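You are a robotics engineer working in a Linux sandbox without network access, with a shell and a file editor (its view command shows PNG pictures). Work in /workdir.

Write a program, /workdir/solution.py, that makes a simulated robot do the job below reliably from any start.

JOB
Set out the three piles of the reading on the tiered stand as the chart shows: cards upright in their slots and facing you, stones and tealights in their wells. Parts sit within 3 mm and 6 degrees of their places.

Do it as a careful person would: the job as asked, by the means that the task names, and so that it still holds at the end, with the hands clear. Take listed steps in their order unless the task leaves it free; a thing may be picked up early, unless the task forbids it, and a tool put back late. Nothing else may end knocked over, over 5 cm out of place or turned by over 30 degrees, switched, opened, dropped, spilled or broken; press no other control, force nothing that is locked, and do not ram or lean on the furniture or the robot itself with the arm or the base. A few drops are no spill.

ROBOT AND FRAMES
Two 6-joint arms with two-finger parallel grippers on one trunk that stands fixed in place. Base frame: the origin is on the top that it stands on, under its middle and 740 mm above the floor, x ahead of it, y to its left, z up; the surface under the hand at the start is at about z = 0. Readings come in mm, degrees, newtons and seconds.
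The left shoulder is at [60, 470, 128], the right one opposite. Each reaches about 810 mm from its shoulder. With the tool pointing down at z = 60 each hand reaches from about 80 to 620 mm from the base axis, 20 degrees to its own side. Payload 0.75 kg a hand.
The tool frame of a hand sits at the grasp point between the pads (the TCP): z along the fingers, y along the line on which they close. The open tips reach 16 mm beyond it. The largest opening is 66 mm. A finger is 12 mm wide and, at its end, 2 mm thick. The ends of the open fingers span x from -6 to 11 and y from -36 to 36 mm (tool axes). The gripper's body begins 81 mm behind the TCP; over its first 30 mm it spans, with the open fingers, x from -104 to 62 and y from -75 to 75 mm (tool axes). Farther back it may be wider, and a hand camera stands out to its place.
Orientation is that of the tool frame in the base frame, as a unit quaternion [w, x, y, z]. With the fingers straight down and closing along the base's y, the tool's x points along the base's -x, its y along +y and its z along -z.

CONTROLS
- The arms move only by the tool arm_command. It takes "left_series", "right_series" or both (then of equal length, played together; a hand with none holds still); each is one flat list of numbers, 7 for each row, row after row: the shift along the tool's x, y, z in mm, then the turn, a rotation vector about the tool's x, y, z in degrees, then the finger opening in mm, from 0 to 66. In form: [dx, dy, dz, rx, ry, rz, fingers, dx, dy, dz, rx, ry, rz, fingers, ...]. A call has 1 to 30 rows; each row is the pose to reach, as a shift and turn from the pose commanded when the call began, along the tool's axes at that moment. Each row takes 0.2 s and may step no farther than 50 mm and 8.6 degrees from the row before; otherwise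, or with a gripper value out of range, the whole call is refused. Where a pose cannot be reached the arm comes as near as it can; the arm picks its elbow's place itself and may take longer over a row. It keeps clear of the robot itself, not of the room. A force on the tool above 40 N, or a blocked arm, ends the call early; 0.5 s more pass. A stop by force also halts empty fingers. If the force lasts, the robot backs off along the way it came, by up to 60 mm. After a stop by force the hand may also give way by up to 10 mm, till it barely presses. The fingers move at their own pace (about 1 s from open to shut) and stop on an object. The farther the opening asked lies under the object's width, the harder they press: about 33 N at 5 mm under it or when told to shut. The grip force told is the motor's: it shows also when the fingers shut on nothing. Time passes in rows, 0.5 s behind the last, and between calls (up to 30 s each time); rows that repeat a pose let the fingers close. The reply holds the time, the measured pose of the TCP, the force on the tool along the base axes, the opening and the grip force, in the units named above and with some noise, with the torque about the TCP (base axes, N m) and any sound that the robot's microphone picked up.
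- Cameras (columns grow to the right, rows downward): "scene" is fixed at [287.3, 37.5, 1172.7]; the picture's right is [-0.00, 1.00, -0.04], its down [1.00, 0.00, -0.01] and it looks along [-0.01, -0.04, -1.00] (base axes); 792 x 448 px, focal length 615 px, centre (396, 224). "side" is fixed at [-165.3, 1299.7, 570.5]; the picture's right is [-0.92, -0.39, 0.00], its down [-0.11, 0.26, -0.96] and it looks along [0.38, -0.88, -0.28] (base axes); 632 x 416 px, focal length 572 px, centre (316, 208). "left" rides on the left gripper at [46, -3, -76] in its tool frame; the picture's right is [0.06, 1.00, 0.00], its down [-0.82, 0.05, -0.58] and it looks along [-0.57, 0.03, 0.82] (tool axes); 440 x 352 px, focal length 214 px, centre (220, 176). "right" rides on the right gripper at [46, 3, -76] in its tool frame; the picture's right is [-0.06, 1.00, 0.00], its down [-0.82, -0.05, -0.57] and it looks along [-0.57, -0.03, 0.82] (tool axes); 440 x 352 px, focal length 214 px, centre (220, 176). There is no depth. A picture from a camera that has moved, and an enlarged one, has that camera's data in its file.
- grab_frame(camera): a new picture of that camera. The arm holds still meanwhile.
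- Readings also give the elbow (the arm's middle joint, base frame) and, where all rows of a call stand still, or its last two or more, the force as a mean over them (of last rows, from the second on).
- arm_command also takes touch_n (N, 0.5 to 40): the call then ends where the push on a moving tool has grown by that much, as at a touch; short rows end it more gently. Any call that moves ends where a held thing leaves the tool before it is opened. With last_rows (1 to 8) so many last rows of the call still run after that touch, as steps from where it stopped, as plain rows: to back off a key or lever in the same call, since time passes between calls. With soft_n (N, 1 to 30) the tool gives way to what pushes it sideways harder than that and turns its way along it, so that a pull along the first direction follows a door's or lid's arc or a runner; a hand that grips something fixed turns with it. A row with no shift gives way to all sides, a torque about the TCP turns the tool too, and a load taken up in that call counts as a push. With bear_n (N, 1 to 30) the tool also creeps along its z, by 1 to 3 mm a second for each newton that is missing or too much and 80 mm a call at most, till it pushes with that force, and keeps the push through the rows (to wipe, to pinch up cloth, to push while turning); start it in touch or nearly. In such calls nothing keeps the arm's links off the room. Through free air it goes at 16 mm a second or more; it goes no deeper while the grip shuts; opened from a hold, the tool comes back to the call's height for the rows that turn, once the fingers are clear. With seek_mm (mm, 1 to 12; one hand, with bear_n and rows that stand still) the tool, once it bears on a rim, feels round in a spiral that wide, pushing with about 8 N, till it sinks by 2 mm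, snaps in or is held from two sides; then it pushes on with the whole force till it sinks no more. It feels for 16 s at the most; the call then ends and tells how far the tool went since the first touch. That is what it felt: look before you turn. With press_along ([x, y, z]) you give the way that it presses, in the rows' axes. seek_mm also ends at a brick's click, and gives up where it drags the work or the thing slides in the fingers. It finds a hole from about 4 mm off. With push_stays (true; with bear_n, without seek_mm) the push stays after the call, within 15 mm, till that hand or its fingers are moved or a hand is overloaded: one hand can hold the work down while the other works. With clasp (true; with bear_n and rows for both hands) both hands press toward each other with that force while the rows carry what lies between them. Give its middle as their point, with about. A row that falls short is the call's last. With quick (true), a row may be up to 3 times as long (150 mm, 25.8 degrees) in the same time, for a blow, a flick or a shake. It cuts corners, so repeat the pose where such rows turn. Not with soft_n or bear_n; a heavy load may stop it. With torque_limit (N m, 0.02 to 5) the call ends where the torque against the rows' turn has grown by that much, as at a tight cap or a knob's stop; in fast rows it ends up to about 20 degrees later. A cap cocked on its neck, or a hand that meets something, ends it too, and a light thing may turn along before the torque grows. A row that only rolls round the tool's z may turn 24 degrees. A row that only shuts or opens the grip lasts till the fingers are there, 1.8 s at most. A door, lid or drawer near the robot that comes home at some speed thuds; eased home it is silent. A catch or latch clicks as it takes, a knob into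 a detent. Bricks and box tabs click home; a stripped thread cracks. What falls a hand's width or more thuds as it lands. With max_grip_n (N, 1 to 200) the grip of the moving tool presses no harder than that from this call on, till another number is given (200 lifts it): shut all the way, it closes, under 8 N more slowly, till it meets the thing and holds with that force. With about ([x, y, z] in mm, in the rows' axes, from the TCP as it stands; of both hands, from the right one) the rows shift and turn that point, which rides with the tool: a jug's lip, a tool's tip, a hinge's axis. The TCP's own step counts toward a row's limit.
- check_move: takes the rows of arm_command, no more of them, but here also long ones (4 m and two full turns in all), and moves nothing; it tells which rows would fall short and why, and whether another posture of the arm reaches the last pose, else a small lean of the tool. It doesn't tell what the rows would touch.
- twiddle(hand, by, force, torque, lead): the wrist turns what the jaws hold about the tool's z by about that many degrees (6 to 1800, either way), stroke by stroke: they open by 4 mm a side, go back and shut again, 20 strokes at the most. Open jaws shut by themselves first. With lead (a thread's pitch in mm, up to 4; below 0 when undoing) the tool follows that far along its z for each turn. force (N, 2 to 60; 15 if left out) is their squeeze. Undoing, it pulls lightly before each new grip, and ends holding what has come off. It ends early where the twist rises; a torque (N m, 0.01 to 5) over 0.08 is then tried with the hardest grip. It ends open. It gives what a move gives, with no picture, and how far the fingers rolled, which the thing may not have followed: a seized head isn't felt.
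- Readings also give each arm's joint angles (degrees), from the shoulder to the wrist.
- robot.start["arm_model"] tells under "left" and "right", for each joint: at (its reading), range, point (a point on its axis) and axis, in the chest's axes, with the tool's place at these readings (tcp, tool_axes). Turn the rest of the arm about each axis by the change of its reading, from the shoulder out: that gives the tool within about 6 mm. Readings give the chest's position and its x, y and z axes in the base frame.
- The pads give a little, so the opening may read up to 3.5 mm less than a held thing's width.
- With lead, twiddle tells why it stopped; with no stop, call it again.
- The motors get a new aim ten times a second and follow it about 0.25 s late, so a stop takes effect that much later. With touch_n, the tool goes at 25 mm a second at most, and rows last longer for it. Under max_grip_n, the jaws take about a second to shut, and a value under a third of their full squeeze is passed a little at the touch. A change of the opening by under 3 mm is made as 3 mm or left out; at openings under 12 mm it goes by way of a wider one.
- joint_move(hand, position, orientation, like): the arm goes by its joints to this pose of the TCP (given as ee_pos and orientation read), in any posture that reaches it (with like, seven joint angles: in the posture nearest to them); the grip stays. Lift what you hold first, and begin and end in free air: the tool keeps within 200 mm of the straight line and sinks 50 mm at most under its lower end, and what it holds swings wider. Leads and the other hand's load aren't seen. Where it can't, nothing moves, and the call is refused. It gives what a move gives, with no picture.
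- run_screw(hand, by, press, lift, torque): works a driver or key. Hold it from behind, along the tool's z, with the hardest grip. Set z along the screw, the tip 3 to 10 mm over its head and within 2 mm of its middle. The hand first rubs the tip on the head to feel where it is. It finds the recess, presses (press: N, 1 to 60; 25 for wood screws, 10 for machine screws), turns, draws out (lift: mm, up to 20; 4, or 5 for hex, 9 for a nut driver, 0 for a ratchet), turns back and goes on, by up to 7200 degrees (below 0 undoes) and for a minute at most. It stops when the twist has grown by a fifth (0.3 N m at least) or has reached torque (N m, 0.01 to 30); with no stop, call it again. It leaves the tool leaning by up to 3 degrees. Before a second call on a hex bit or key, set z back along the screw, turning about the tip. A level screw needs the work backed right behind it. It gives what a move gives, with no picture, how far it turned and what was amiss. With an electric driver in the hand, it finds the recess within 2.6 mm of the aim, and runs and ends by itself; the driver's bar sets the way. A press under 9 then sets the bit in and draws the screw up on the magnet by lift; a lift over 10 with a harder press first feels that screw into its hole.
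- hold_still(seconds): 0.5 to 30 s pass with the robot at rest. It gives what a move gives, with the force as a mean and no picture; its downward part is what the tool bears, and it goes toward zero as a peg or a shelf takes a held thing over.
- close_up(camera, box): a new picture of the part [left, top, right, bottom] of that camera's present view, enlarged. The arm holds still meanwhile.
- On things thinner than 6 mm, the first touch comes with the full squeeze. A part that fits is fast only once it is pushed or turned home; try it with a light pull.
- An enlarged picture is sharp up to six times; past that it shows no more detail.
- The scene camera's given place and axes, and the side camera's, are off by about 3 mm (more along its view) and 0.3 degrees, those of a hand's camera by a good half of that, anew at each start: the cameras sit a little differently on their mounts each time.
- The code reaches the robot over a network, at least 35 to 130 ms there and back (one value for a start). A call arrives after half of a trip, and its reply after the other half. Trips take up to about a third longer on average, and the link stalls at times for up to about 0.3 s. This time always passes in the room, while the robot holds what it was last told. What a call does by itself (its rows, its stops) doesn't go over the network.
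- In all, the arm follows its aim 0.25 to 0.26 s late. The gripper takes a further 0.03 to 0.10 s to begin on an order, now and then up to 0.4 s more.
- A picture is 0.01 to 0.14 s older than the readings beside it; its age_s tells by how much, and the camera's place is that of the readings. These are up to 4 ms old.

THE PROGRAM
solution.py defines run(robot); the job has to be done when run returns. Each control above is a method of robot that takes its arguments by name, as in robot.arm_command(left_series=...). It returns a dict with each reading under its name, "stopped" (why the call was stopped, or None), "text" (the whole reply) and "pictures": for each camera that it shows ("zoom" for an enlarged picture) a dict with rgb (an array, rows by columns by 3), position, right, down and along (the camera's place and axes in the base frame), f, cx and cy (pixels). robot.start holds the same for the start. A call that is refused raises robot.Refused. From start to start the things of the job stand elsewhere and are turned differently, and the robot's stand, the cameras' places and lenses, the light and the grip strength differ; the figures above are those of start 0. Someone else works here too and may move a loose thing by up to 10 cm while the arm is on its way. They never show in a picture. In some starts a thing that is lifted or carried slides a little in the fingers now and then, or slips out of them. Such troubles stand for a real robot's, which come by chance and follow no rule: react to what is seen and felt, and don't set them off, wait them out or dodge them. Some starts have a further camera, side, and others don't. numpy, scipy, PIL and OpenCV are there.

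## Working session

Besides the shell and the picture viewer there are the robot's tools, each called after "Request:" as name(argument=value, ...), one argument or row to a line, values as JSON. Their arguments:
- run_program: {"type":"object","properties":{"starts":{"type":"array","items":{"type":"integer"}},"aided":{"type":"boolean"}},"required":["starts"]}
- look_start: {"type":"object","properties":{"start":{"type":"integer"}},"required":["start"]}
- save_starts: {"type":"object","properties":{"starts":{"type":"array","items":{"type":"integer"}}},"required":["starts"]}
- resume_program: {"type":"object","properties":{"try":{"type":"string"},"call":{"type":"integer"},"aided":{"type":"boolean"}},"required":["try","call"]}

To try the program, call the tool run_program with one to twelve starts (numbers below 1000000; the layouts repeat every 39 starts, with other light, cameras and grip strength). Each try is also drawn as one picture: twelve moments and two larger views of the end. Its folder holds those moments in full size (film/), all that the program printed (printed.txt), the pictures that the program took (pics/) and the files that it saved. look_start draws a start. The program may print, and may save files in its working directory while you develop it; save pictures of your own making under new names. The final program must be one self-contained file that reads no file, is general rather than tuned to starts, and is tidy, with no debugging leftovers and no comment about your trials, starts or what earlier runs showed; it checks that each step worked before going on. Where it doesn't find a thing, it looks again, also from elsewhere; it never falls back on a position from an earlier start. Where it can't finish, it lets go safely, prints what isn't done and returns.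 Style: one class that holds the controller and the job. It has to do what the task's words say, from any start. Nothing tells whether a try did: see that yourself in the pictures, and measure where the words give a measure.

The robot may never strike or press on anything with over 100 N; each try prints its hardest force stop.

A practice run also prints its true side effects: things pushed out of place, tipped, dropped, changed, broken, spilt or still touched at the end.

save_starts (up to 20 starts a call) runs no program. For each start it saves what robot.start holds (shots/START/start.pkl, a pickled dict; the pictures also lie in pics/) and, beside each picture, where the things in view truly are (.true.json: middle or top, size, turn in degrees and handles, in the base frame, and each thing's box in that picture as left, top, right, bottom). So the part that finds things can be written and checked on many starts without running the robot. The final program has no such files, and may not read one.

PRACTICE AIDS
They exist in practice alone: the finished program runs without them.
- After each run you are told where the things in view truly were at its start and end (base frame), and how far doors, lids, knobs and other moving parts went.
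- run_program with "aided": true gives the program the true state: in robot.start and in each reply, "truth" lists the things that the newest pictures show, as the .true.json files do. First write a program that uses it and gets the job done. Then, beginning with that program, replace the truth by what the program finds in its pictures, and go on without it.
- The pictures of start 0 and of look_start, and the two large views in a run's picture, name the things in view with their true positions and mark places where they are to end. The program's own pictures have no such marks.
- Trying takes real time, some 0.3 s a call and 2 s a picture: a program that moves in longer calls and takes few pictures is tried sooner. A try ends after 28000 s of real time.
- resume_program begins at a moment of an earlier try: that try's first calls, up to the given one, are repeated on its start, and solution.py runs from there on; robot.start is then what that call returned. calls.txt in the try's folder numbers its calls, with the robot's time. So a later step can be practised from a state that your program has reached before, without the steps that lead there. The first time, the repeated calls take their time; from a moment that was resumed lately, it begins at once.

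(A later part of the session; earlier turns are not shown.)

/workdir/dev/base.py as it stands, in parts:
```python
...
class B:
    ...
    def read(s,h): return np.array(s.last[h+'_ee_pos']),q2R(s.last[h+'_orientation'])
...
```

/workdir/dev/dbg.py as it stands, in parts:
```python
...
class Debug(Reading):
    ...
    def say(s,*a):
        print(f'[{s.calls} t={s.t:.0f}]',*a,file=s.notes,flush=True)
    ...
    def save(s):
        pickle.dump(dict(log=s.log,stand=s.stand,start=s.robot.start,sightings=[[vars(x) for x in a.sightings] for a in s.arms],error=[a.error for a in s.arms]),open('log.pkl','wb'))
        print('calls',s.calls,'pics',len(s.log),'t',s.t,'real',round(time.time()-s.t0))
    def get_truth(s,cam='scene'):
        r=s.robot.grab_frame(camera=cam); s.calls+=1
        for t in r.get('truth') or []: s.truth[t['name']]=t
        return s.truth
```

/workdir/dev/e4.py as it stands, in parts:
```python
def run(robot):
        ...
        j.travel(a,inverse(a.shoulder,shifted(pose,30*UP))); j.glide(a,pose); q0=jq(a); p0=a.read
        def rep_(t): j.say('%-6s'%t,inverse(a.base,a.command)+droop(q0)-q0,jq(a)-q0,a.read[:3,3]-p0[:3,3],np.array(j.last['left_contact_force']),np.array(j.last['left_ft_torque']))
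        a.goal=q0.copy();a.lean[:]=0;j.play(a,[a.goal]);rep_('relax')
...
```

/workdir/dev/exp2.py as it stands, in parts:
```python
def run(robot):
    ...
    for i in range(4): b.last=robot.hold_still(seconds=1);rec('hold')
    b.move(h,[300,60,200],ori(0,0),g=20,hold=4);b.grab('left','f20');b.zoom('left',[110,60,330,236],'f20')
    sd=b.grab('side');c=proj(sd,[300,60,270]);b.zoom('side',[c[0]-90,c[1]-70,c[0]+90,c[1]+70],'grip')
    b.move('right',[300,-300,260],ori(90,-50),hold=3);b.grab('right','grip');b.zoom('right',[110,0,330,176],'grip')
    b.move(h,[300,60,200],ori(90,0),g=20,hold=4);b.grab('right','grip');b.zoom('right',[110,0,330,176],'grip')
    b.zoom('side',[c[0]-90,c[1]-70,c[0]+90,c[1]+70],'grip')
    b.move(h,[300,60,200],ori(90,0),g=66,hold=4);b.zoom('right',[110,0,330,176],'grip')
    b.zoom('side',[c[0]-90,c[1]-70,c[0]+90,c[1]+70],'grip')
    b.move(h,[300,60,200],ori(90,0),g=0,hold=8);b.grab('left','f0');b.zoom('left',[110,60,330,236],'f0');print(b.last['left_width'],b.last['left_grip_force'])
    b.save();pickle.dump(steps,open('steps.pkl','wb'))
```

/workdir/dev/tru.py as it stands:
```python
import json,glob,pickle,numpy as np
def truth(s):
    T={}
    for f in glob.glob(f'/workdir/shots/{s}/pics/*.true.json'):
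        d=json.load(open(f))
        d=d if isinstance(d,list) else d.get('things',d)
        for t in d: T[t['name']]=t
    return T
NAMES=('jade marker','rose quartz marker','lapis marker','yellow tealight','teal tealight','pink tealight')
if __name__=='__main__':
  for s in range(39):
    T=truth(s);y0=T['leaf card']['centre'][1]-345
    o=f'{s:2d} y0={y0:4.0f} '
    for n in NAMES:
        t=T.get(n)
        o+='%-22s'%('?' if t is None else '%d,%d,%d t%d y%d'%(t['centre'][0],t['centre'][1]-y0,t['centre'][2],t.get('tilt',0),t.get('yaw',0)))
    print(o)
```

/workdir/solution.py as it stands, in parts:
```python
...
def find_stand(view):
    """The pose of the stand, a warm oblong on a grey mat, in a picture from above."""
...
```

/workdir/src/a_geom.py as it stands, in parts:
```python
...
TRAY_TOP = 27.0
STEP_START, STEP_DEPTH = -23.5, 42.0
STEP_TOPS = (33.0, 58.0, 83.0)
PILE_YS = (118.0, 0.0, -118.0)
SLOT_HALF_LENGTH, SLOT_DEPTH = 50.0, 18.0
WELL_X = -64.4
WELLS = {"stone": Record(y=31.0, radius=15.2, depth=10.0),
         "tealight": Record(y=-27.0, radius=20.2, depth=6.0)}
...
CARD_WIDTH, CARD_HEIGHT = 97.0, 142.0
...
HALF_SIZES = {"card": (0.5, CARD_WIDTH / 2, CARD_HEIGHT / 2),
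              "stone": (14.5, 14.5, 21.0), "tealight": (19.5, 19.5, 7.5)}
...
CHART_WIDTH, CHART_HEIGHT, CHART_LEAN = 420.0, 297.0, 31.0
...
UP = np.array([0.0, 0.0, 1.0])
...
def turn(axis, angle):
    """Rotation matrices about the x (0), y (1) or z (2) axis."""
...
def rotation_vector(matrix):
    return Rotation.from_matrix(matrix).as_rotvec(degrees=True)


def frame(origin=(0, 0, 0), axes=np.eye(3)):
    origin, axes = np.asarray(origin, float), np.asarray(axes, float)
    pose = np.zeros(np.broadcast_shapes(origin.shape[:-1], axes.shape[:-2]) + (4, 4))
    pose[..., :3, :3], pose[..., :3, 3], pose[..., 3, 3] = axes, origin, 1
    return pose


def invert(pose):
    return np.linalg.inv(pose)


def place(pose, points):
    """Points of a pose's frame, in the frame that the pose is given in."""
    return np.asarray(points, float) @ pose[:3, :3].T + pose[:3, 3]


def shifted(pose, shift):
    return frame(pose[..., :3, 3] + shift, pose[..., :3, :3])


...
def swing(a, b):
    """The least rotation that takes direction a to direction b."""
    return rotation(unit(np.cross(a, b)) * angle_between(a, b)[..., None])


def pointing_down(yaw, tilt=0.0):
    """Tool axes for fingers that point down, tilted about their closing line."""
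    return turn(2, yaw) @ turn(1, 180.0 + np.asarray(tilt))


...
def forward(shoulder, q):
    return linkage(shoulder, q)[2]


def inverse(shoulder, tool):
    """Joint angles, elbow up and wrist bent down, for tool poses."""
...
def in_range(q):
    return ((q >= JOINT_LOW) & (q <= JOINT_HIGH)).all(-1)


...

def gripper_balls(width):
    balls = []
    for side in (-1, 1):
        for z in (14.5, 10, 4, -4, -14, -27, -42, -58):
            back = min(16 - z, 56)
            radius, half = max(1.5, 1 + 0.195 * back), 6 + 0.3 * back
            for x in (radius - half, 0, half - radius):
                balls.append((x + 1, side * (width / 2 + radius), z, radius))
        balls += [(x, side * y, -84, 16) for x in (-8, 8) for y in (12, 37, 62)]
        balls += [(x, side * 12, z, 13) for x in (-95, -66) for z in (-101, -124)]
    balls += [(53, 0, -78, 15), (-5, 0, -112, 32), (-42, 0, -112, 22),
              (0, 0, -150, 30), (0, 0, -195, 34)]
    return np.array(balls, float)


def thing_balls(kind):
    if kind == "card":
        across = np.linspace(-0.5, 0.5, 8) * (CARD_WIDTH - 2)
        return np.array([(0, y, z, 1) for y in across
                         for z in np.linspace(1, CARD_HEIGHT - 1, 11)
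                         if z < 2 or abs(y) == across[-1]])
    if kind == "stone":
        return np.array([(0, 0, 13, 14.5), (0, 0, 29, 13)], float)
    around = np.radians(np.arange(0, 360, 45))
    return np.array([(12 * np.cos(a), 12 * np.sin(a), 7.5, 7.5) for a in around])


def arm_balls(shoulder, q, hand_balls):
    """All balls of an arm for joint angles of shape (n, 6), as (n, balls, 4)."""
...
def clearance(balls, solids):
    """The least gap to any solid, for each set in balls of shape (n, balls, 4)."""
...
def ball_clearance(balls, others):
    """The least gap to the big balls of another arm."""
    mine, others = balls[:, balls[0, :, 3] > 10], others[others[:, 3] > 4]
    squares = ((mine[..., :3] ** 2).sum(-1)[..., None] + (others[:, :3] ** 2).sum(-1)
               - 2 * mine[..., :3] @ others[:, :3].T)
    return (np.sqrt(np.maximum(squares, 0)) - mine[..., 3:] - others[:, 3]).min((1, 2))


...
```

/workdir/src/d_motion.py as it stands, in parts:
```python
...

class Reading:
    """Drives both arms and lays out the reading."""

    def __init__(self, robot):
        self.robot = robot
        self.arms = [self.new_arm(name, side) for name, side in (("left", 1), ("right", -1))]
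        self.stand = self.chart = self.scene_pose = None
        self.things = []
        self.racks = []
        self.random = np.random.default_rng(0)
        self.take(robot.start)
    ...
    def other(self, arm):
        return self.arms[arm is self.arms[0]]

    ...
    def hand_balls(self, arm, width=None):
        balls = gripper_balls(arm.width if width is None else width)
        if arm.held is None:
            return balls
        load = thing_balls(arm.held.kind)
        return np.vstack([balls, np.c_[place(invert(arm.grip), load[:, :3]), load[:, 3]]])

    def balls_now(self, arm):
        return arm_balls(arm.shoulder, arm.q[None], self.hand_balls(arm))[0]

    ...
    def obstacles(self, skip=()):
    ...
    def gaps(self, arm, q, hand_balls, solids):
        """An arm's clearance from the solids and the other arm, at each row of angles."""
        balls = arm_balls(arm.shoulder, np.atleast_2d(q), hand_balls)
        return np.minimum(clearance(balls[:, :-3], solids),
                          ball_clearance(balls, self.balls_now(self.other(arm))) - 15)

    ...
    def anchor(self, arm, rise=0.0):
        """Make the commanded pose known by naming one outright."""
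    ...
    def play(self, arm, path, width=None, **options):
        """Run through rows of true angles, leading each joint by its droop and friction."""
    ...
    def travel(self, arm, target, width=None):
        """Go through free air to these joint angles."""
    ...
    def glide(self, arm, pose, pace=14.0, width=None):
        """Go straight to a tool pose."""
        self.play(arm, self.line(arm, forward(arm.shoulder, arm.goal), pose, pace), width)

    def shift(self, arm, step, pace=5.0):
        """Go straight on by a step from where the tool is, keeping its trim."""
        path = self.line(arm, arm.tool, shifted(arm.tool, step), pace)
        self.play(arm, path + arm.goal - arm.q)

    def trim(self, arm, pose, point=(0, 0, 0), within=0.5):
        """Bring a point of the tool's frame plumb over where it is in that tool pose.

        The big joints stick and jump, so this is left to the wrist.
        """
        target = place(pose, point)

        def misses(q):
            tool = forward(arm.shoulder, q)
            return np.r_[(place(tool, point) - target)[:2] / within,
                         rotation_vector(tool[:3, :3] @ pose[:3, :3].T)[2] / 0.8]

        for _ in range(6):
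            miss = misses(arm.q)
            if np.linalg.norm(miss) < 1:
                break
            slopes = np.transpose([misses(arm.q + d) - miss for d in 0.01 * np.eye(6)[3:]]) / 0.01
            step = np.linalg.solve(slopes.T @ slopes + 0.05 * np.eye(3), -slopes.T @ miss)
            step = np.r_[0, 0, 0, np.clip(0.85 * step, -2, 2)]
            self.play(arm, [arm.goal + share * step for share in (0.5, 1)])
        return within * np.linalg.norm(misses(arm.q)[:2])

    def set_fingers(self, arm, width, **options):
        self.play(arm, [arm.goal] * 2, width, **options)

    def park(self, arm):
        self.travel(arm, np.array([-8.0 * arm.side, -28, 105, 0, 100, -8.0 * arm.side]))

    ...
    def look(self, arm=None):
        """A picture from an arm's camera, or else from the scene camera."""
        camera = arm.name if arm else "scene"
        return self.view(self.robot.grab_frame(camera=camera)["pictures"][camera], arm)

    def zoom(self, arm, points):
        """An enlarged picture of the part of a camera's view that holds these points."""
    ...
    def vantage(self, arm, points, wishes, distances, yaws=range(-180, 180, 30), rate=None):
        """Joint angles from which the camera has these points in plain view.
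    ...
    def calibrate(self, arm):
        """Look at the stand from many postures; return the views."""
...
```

```bash
cd /workdir; python3 - <<'E'
s=open('src/d_motion.py').read()
a=s.index('    def trim(');b=s.index('    def set_fingers(')
s=s[:a]+'''    def trim(self, arm, pose, point=(0, 0, 0), within=0.8):
        """Bring a point of the tool's frame plumb over where it is in that tool pose.

        The big joints stick and jump, so this is left to the wrist.
        """
        target = place(pose, point)

        def misses(q):
            tool = forward(arm.shoulder, q)
            return np.r_[(place(tool, point) - target)[:2] / within,
                         rotation_vector(tool[:3, :3] @ pose[:3, :3].T)[2] / 1.2]

        arm.goal = np.r_[arm.q[:3], arm.goal[3:]]
        for attempt in range(6):
            miss = misses(arm.q)
            if np.linalg.norm(miss) < 1 + 0.1 * attempt:
                break
            slopes = np.transpose([misses(arm.q + d) - miss for d in 0.01 * np.eye(6)[3:]]) / 0.01
            step = np.linalg.solve(slopes.T @ slopes + 0.05 * np.eye(3), -slopes.T @ miss)
            self.play(arm, [arm.goal + np.r_[0, 0, 0, np.clip(0.7 * step, -2, 2)]])

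'''+s[b:]
s=s.replace("balls = gripper_balls(arm.width if width is None else width)","balls = gripper_balls(arm.width if width is None else width, 6.0)")
s=s.replace("""        balls = arm_balls(arm.shoulder, np.atleast_2d(q), hand_balls)
        return np.minimum(clearance(balls[:, :-3], solids),
                          ball_clearance(balls, self.balls_now(self.other(arm))) - 15)""","""        balls = arm_balls(arm.shoulder, np.atleast_2d(q), hand_balls)
        return np.minimum(clearance(balls[:, :-3], solids),
                          ball_clearance(balls, self.balls_now(self.other(arm))) - 8)""")
open('src/d_motion.py','w').write(s)
s=open('src/a_geom.py').read()
a=s.index('def gripper_balls');b=s.index('def thing_balls')
s=s[:a]+'''def gripper_balls(width, padding=0.0):
    """The fingers, and the body of the gripper grown by padding."""
    fingers, body = [], [(53, 0, -78, 15), (-5, 0, -112, 32), (-42, 0, -112, 22),
                         (0, 0, -150, 30), (0, 0, -195, 34)]
    for side in (-1, 1):
        for z in (14.5, 10, 4, -4, -14, -27, -42, -58):
            back = min(16 - z, 56)
            radius, half = max(1.5, 1 + 0.195 * back), 6 + 0.3 * back
            fingers += [(x + 1, side * (width / 2 + radius), z, radius)
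                        for x in (radius - half, 0, half - radius)]
        body += [(x, side * y, -84, 16) for x in (-8, 8) for y in (12, 37, 62)]
        body += [(x, side * 12, z, 13) for x in (-95, -66) for z in (-101, -124)]
    return np.vstack([fingers, np.add(body, [0, 0, 0, padding])])


'''+s[b:]
open('src/a_geom.py','w').write(s)
E
cat > src/f_handle.py <<'E'
    # ---- choosing grips

    @staticmethod
    def grips(kind):
        """Tool poses in a thing's frame, and a cost for each."""
        if kind == "card":
            tilt, yaw, across = [a.ravel() for a in np.meshgrid(
                np.arange(-50, 51, 10), (-90, 90), (-28, -14, 0, 14, 28))]
            pad = np.c_[0 * across, across, 0 * across + CARD_HEIGHT - 14]
            cost = np.abs(across) / 40 + (tilt / 40) ** 2
        else:
            tilt = np.arange(-60, 61, 7.5)
            yaw, pad = 0 * tilt, GRIP_HEIGHT[kind] * UP
            cost = (tilt / 30) ** 2
        axes = pointing_down(yaw, tilt)
        return frame(pad - axes @ PAD, axes), cost

    def reach_costs(self, arm, thing, pose, grips, width, rise):
        """Cost and tool pose of each grip on a thing at a pose, for each spin about its axis."""
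        spins = frame(axes=turn(2, np.arange(0, 360, 360 if thing.kind == "card" else 15)))
        tools = pose @ spins[:, None] @ grips
        rises = np.array([0, 0.35, 1])[:, None, None, None] * rise * UP
        q = inverse(arm.shoulder, shifted(tools[None], rises))
        usable = in_range(q).all(0) & (np.ptp(q, axis=0).max(-1) < 30)
        gap = np.full(usable.shape, -1.0)
        if usable.any():
            balls = arm_balls(arm.shoulder, q[:, usable].reshape(-1, 6), gripper_balls(width, 6.0))
            gap[usable] = clearance(balls[:, :-3], self.obstacles([thing])).reshape(3, -1).min(0)
        q = q[2]
        cost = (np.maximum(0, 7 - gap) ** 2 / 6 + np.maximum(0, 55 - q[..., 2]) ** 2 / 300
                + np.maximum(0, 40 - q[..., 4]) / 12 + (q[..., 3] / 90) ** 2
                + (q[..., 5] / 170) ** 6 + 8 * np.abs(tools[..., 2, 1]))
        return np.where(gap > 0.8, cost, np.inf), tools

    def plan_carry(self, arm, thing, start, target):
        """The best grip for taking a thing from a pose to a target: cost and tool poses."""
        grips, cost = self.grips(thing.kind)
        width = 2 * HALF_SIZES[thing.kind][0]
        mouth = shifted(target.pose, min(target.depth, 6) * UP)
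        picks, tools = self.reach_costs(arm, thing, start, grips, width + OPEN_BY, PICK_RISE)
        puts, _ = self.reach_costs(arm, thing, mouth, grips, width + LET_GO_BY,
                                   target.depth + PUT_RISE - 6)
        cost = cost + picks.min(0) + puts.min(0)
        best = cost.argmin()
        return Record(cost=cost[best], arm=arm, thing=thing, target=target,
                      tool=tools[picks[:, best].argmin(), best])

    # ---- taking and setting down

    def holding(self, arm):
        width = 2 * HALF_SIZES[arm.held.kind][0]
        return max(0.15, width - 6) < arm.width < width + 3

    def pick(self, plan):
        arm, thing, tool = plan.arm, plan.thing, plan.tool
        width = 2 * HALF_SIZES[thing.kind][0]
        self.travel(arm, inverse(arm.shoulder, shifted(tool, PICK_RISE * UP)), width + OPEN_BY)
        self.note("above", arm, thing)
        self.glide(arm, tool)
        self.trim(arm, tool, PAD, 1.0)
        self.note("at", arm, thing)
        before = arm.tool
        self.set_fingers(arm, 0.0, max_grip_n=SQUEEZE[thing.kind])
        inside = invert(before) @ thing.pose
        centre = place(inside, HALF_SIZES[thing.kind][2] * UP)
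        if thing.kind == "card":
            inside = frame(inside[:3, 3], swing(inside[:3, 0], np.sign(inside[1, 0]) * np.eye(3)[1])
                           @ inside[:3, :3])
        else:
            inside = frame(inside[:3, 3], swing(inside[:3, 2], inside[:3, 2] * [1, 0, 1])
                           @ inside[:3, :3])
        inside = shifted(inside, centre * [1, 0, 1] - place(inside, HALF_SIZES[thing.kind][2] * UP))
        arm.held, arm.grip = thing, invert(inside)
        self.note("shut", arm, thing)
        self.glide(arm, shifted(tool, PICK_RISE * UP), 10)
        self.note("lifted", arm, thing)

    def put(self, arm, target):
        thing = arm.held
        width = 2 * HALF_SIZES[thing.kind][0]
        mouth = shifted(target.pose, min(target.depth, 6) * UP)
        costs, tools = self.reach_costs(arm, thing, mouth, arm.grip[None], width + LET_GO_BY,
                                        target.depth + PUT_RISE - 6)
        seated = shifted(tools[costs.argmin(), 0], -min(target.depth, 6) * UP)
        self.travel(arm, inverse(arm.shoulder, shifted(seated, (target.depth + PUT_RISE) * UP)))
        self.note("over", arm, thing)
        self.glide(arm, shifted(seated, (target.depth + 6) * UP), 10)
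        foot = invert(arm.grip)[:3, 3]
        self.trim(arm, seated, foot)
        self.note("hover", arm, thing)
        for step in (8, 6, 6, 6, 6)[:5 if thing.kind == "card" else 3]:
            self.shift(arm, -step * UP)
            self.note("down", arm, thing)
        self.set_fingers(arm, width + LET_GO_BY)
        self.note("open", arm, thing)
        arm.held, thing.pose = None, target.pose
        self.glide(arm, shifted(seated, PICK_RISE * UP))
        self.note("off", arm, thing)

    def slot(self, step, pile):
        x = STEP_START + (step + 0.5) * STEP_DEPTH
        return Record(pose=self.stand @ frame((x, PILE_YS[pile], STEP_TOPS[step] - SLOT_DEPTH)),
                      depth=SLOT_DEPTH)

    def well(self, kind, pile):
        well = WELLS[kind]
        return Record(pose=self.stand @ frame((WELL_X, PILE_YS[pile] + well.y,
                                               TRAY_TOP - well.depth)), depth=well.depth)

E
python3 - <<'E'
s=open('/workdir/src/d_motion.py').read()
s=s.replace('''

class Reading:''','''# Handling: the middle of the pads in the tool's frame, where they take a round
# thing, how hard, how far the fingers open, and how high a thing is lifted.
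PAD = np.array([1.0, 0.0, 8.0])
GRIP_HEIGHT = {"stone": 21.0, "tealight": 15.0}
SQUEEZE = {"card": 200, "stone": 200, "tealight": 200}
OPEN_BY, LET_GO_BY = 15.0, 11.0
PICK_RISE, PUT_RISE = 45.0, 28.0


class Reading:''')
open('/workdir/src/d_motion.py','w').write(s)
E
cat > dev/stub.py <<'E'
CARDS={'moon':(312,-345,2,0),'heart':(432,-345,1,0),'river':(332,345,0,0),'flame':(282,345,2,1),'sun':(252,-345,1,1),'key':(372,-345,0,1),'leaf':(382,345,2,2),'star':(432,345,1,2),'feather':(232,345,0,2)}
ITEMS={'jade marker':('stone',0),'rose quartz marker':('stone',1),'lapis marker':('stone',2),'yellow tealight':('tealight',0),'teal tealight':('tealight',1),'pink tealight':('tealight',2)}
def stub_world(j,T,y0):
    W=j.stand@frame((-291,-y0,0)); j.W=W
    for n,(x,y,st,pl) in CARDS.items():
        p=W@frame((x,y+y0,11)); j.racks.append(p); j.things.append(Record(name=n+' card',kind='card',pose=p,goal=j.slot(st,pl)))
    for n,(k,pl) in ITEMS.items():
        if n not in T: continue
        t=T[n]; R=turn(2,t['yaw'])@turn(1,t.get('tilt',0))
        j.things.append(Record(name=n,kind=k,pose=W@frame(t['centre']-R[:,2]*HALF_SIZES[k][2],R),goal=j.well(k,pl)))
    j.chart=W@frame((497,y0+10,5),turn(1,CHART_LEAN))
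E
cat > dev/e5.py <<'E'
class E(Debug):
    def note(s,tag,arm,thing):
        s.tag=tag+' '+thing.name
        o=[tag,'w',arm.width,'F',s.last[arm.name+'_grip_force'],np.array(s.last[arm.name+'_contact_force'])]
        if arm.held: o+=['foot-goal',(arm.tool@invert(arm.grip))[:3,3]-thing.goal.pose[:3,3],'lag',(forward(arm.shoulder,arm.goal)[:3,3]-arm.tool[:3,3]).round(1)]
        if tag in('above','at','lifted','hover','off'):
            s.look(arm); s.zoom(arm,place(arm.tool,[(-25,-30,16),(40,30,16)]))
        if tag=='hover':
            c=place(thing.goal.pose,(0,0,thing.goal.depth+HALF_SIZES[thing.kind][2]));ob=s.other(arm);d=ob.side*np.array([0,-1.,0])
            q=s.vantage(ob,c,[[1,0,-.5]+.6*d,[1,0,-.8]+d,[.6,0,-.8]+d],np.array([260,300,340,220]))
            if q is not None:
                s.travel(ob,q,66);s.look(ob);h=np.array(HALF_SIZES[thing.kind])+15
                s.zoom(ob,[c+h*[a,b,e] for a in(-1,1) for b in(-1,1) for e in(-1,1)])
        if tag=='off': s.park(s.other(arm))
        if tag in('shut','lifted','hover','off','open'):
            t=s.get_truth(arm.name).get(thing.name);o+=['truth',t['centre'],t['yaw'],t.get('tilt')]
        if 'ound' in s.last['text']: o+=[s.last['text']]
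        s.say(*o)
def run(robot):
    j=E(robot)
    try:
        for a in j.arms: j.anchor(a,30)
        for a in j.arms: j.park(a)
        v=j.look(); j.stand,fit=find_stand(v); T=dict(j.get_truth()); y0=T['leaf card']['centre'][1]-345
        for a in j.arms: j.calibrate(a); j.park(a)
        stub_world(j,T,y0); N={t.name:t for t in j.things}
        for n in('rose quartz marker','yellow tealight','teal tealight','jade marker','moon card','flame card','sun card','river card'):
            t=N[n]; p=min((j.plan_carry(a,t,t.pose,t.goal) for a in j.arms),key=lambda p:p.cost)
            j.say('==',n,p.arm.name,p.cost,p.tool[:3,2],p.tool[:3,0],p.tool[:3,3]-t.pose[:3,3])
            if not np.isfinite(p.cost): continue
            j.pick(p); j.put(p.arm,t.goal); j.park(p.arm)
    except Trouble as e: print(e)
    finally: j.save()
E
cat > b.sh <<'E'
#!/bin/bash
cd /workdir; cat src/[a-z]_*.py > solution.py
if [ -n "$1" ]; then cat dev/dbg.py dev/stub.py dev/$1.py >> solution.py; fi
python3 -m py_compile solution.py && wc -l solution.py
E
./b.sh e5
cat > dev/off.py <<'E'
import sys,pickle,time,glob; sys.path.insert(0,'/workdir/dev')
exec(''.join(open(f).read() for f in sorted(glob.glob('/workdir/src/[a-z]_*.py'))));exec(open('/workdir/dev/stub.py').read())
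from tru import truth
np.set_printoptions(suppress=True,precision=2,linewidth=200)
def offline(s):
    j=Reading(Record(start=pickle.load(open(f'/workdir/shots/{s}/start.pkl','rb'))));T=truth(s);y0=T['leaf card']['centre'][1]-345
    j.stand=frame((291,y0,0));stub_world(j,T,y0);return j
E
python3 - <<'E'
exec(open('dev/off.py').read())
for s in(4,22):
  j=offline(s)
  for t in j.things:
    t0=time.time();p=[j.plan_carry(a,t,t.pose,t.goal) for a in j.arms];b=min(p,key=lambda p:p.cost)
    print(s,t.name,[round(x.cost,1) for x in p],b.tool[:3,2],b.tool[:3,0],b.tool[:3,3]-t.pose[:3,3],round(time.time()-t0,2))
E
```

```text
1072 solution.py
4 moon card [np.float64(inf), np.float64(2.6)] [ 0.    0.77 -0.64] [-0.   -0.64 -0.77] [  0.   -19.49 133.91] 0.01
4 heart card [np.float64(inf), np.float64(1.8)] [ 0.    0.64 -0.77] [-0.   -0.77 -0.64] [  0.   -18.38 134.77] 0.01
4 river card [np.float64(0.0), np.float64(inf)] [ 0. -0. -1.] [-0.  1. -0.] [  0.  -1. 136.] 0.01
4 flame card [np.float64(0.8), np.float64(inf)] [ 0.   -0.5  -0.87] [-0.    0.87 -0.5 ] [  0.     3.13 135.43] 0.01
4 sun card [np.float64(inf), np.float64(0.3)] [ 0.    0.34 -0.94] [-0.   -0.94 -0.34] [  0.    -1.8  135.86] 0.01
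4 key card [np.float64(inf), np.float64(0.1)] [ 0.    0.17 -0.98] [-0.   -0.98 -0.17] [  0.    -0.4  136.05] 0.01
4 leaf card [np.float64(2.6), np.float64(inf)] [ 0.   -0.77 -0.64] [-0.    0.64 -0.77] [  0.    19.49 133.91] 0.01
4 star card [np.float64(1.8), np.float64(inf)] [ 0.   -0.64 -0.77] [-0.    0.77 -0.64] [  0.    18.38 134.77] 0.01
4 feather card [np.float64(1.3), np.float64(inf)] [ 0.   -0.5  -0.87] [-0.    0.87 -0.5 ] [  0.    17.13 135.43] 0.01
4 jade marker [np.float64(inf), np.float64(1.1)] [ 0.19 -0.33 -0.92] [-0.46  0.8  -0.38] [-1.07  1.85 28.77] 0.11
4 rose quartz marker [np.float64(0.0), np.float64(3.1)] [ 0. -0. -1.] [-0.21  0.98 -0.  ] [ 0.21 -0.98 29.  ] 0.11
4 lapis marker [np.float64(0.7), np.float64(inf)] [-0.16 -0.35 -0.92] [ 0.39  0.84 -0.38] [ 0.9   1.94 28.77] 0.09
4 yellow tealight [np.float64(0.1), np.float64(inf)] [ 0.    0.13 -0.99] [0.03 0.99 0.13] [-0.07 -2.03 22.8 ] 0.1
4 teal tealight [np.float64(inf), np.float64(0.5)] [ 0.18 -0.19 -0.97] [ 0.67 -0.69  0.26] [-2.11  2.18 22.47] 0.11
4 pink tealight [np.float64(inf), np.float64(0.0)] [ 0.  0. -1.] [-0.97 -0.22 -0.  ] [ 0.97  0.22 23.  ] 0.08
22 moon card [np.float64(inf), np.float64(0.9)] [ 0.    0.5  -0.87] [-0.   -0.87 -0.5 ] [  0.    -3.13 135.43] 0.01
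22 heart card [np.float64(inf), np.float64(0.4)] [ 0.    0.34 -0.94] [-0.   -0.94 -0.34] [  0.    -1.8  135.86] 0.01
22 river card [np.float64(0.1), np.float64(inf)] [ 0.   -0.17 -0.98] [-0.    0.98 -0.17] [  0.     0.4  136.05] 0.01
22 flame card [np.float64(2.2), np.float64(inf)] [ 0.   -0.77 -0.64] [-0.    0.64 -0.77] [  0.     5.49 133.91] 0.01
22 sun card [np.float64(inf), np.float64(0.0)] [ 0.  0. -1.] [-0. -1. -0.] [  0.   1. 136.] 0.01
22 key card [np.float64(inf), np.float64(0.0)] [ 0.  0. -1.] [-0. -1. -0.] [  0.   1. 136.] 0.01
22 leaf card [np.float64(inf), np.float64(inf)] [ 0.   -0.77 -0.64] [-0.    0.64 -0.77] [  0.   -22.51 133.91] 0.01
22 star card [np.float64(inf), np.float64(inf)] [ 0.   -0.77 -0.64] [-0.    0.64 -0.77] [  0.   -22.51 133.91] 0.01
22 feather card [np.float64(3.3), np.float64(3.5)] [ 0.   -0.77 -0.64] [-0.    0.64 -0.77] [  0.    33.49 133.91] 0.01
22 jade marker [np.float64(inf), np.float64(0.3)] [ 0.07 -0.25 -0.97] [ 0.25 -0.93  0.26] [-0.79  2.93 28.47] 0.11
22 rose quartz marker [np.float64(0.3), np.float64(inf)] [ 0.06  0.12 -0.99] [0.43 0.89 0.13] [-0.89 -1.83 28.8 ] 0.1
22 lapis marker [np.float64(1.8), np.float64(inf)] [-0.3  -0.53 -0.79] [ 0.4   0.69 -0.61] [ 2.04  3.53 27.96] 0.08
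22 yellow tealight [np.float64(0.1), np.float64(1.8)] [-0.06  0.12 -0.99] [-0.45  0.88  0.13] [ 0.92 -1.81 22.8 ] 0.14
22 teal tealight [np.float64(inf), np.float64(0.0)] [ 0.  0. -1.] [-0.83 -0.56 -0.  ] [ 0.83  0.56 23.  ] 0.09
22 pink tealight [np.float64(inf), np.float64(1.3)] [ 0.19  0.12 -0.97] [-0.82 -0.53 -0.22] [-6.6  -4.28 21.26] 0.07
```

```bash
cd /workdir; ls; ls src dev runs; wc -l src/*.py dev/*.py; cat b.sh
```

```text
__pycache__
b.sh
dev
pics
runs
shots
solution.py
src
start0
view
dev:
an.py
an2.py
arm.py
ba.py
ba0.py
ba2.py
base.py
chart.py
chart2.py
dbg.py
e1.py
e2.py
e3.py
e4.py
e5.py
exp1.py
exp2.py
exp3.py
fit.py
grip.py
kin.py
mont.py
mount.py
off.py
rect.py
servo.py
stub.py
survey.py
t_stand.py
tru.py

runs:
002_start1
004_start3
005_start3
005_start4
006_start4
007_start4
008_start22
008_start7
009_start7
010_start7
011_start7
012_start7
013_start7

src:
a_geom.py
b_edges.py
d_motion.py
f_handle.py
  294 src/a_geom.py
  215 src/b_edges.py
  381 src/d_motion.py
  109 src/f_handle.py
   19 dev/an.py
    9 dev/an2.py
   30 dev/arm.py
   40 dev/ba.py
   40 dev/ba0.py
   47 dev/ba2.py
   46 dev/base.py
   23 dev/chart.py
   19 dev/chart2.py
   29 dev/dbg.py
   23 dev/e1.py
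   26 dev/e2.py
   31 dev/e3.py
   17 dev/e4.py
   33 dev/e5.py
   15 dev/exp1.py
   35 dev/exp2.py
   32 dev/exp3.py
  128 dev/fit.py
   16 dev/grip.py
   19 dev/kin.py
   10 dev/mont.py
   18 dev/mount.py
    7 dev/off.py
   21 dev/rect.py
   26 dev/servo.py
   11 dev/stub.py
   10 dev/survey.py
   13 dev/t_stand.py
   17 dev/tru.py
 1809 total
#!/bin/bash
cd /workdir; cat src/[a-z]_*.py > solution.py
if [ -n "$1" ]; then cat dev/dbg.py dev/stub.py dev/$1.py >> solution.py; fi
python3 -m py_compile solution.py && wc -l solution.py
```

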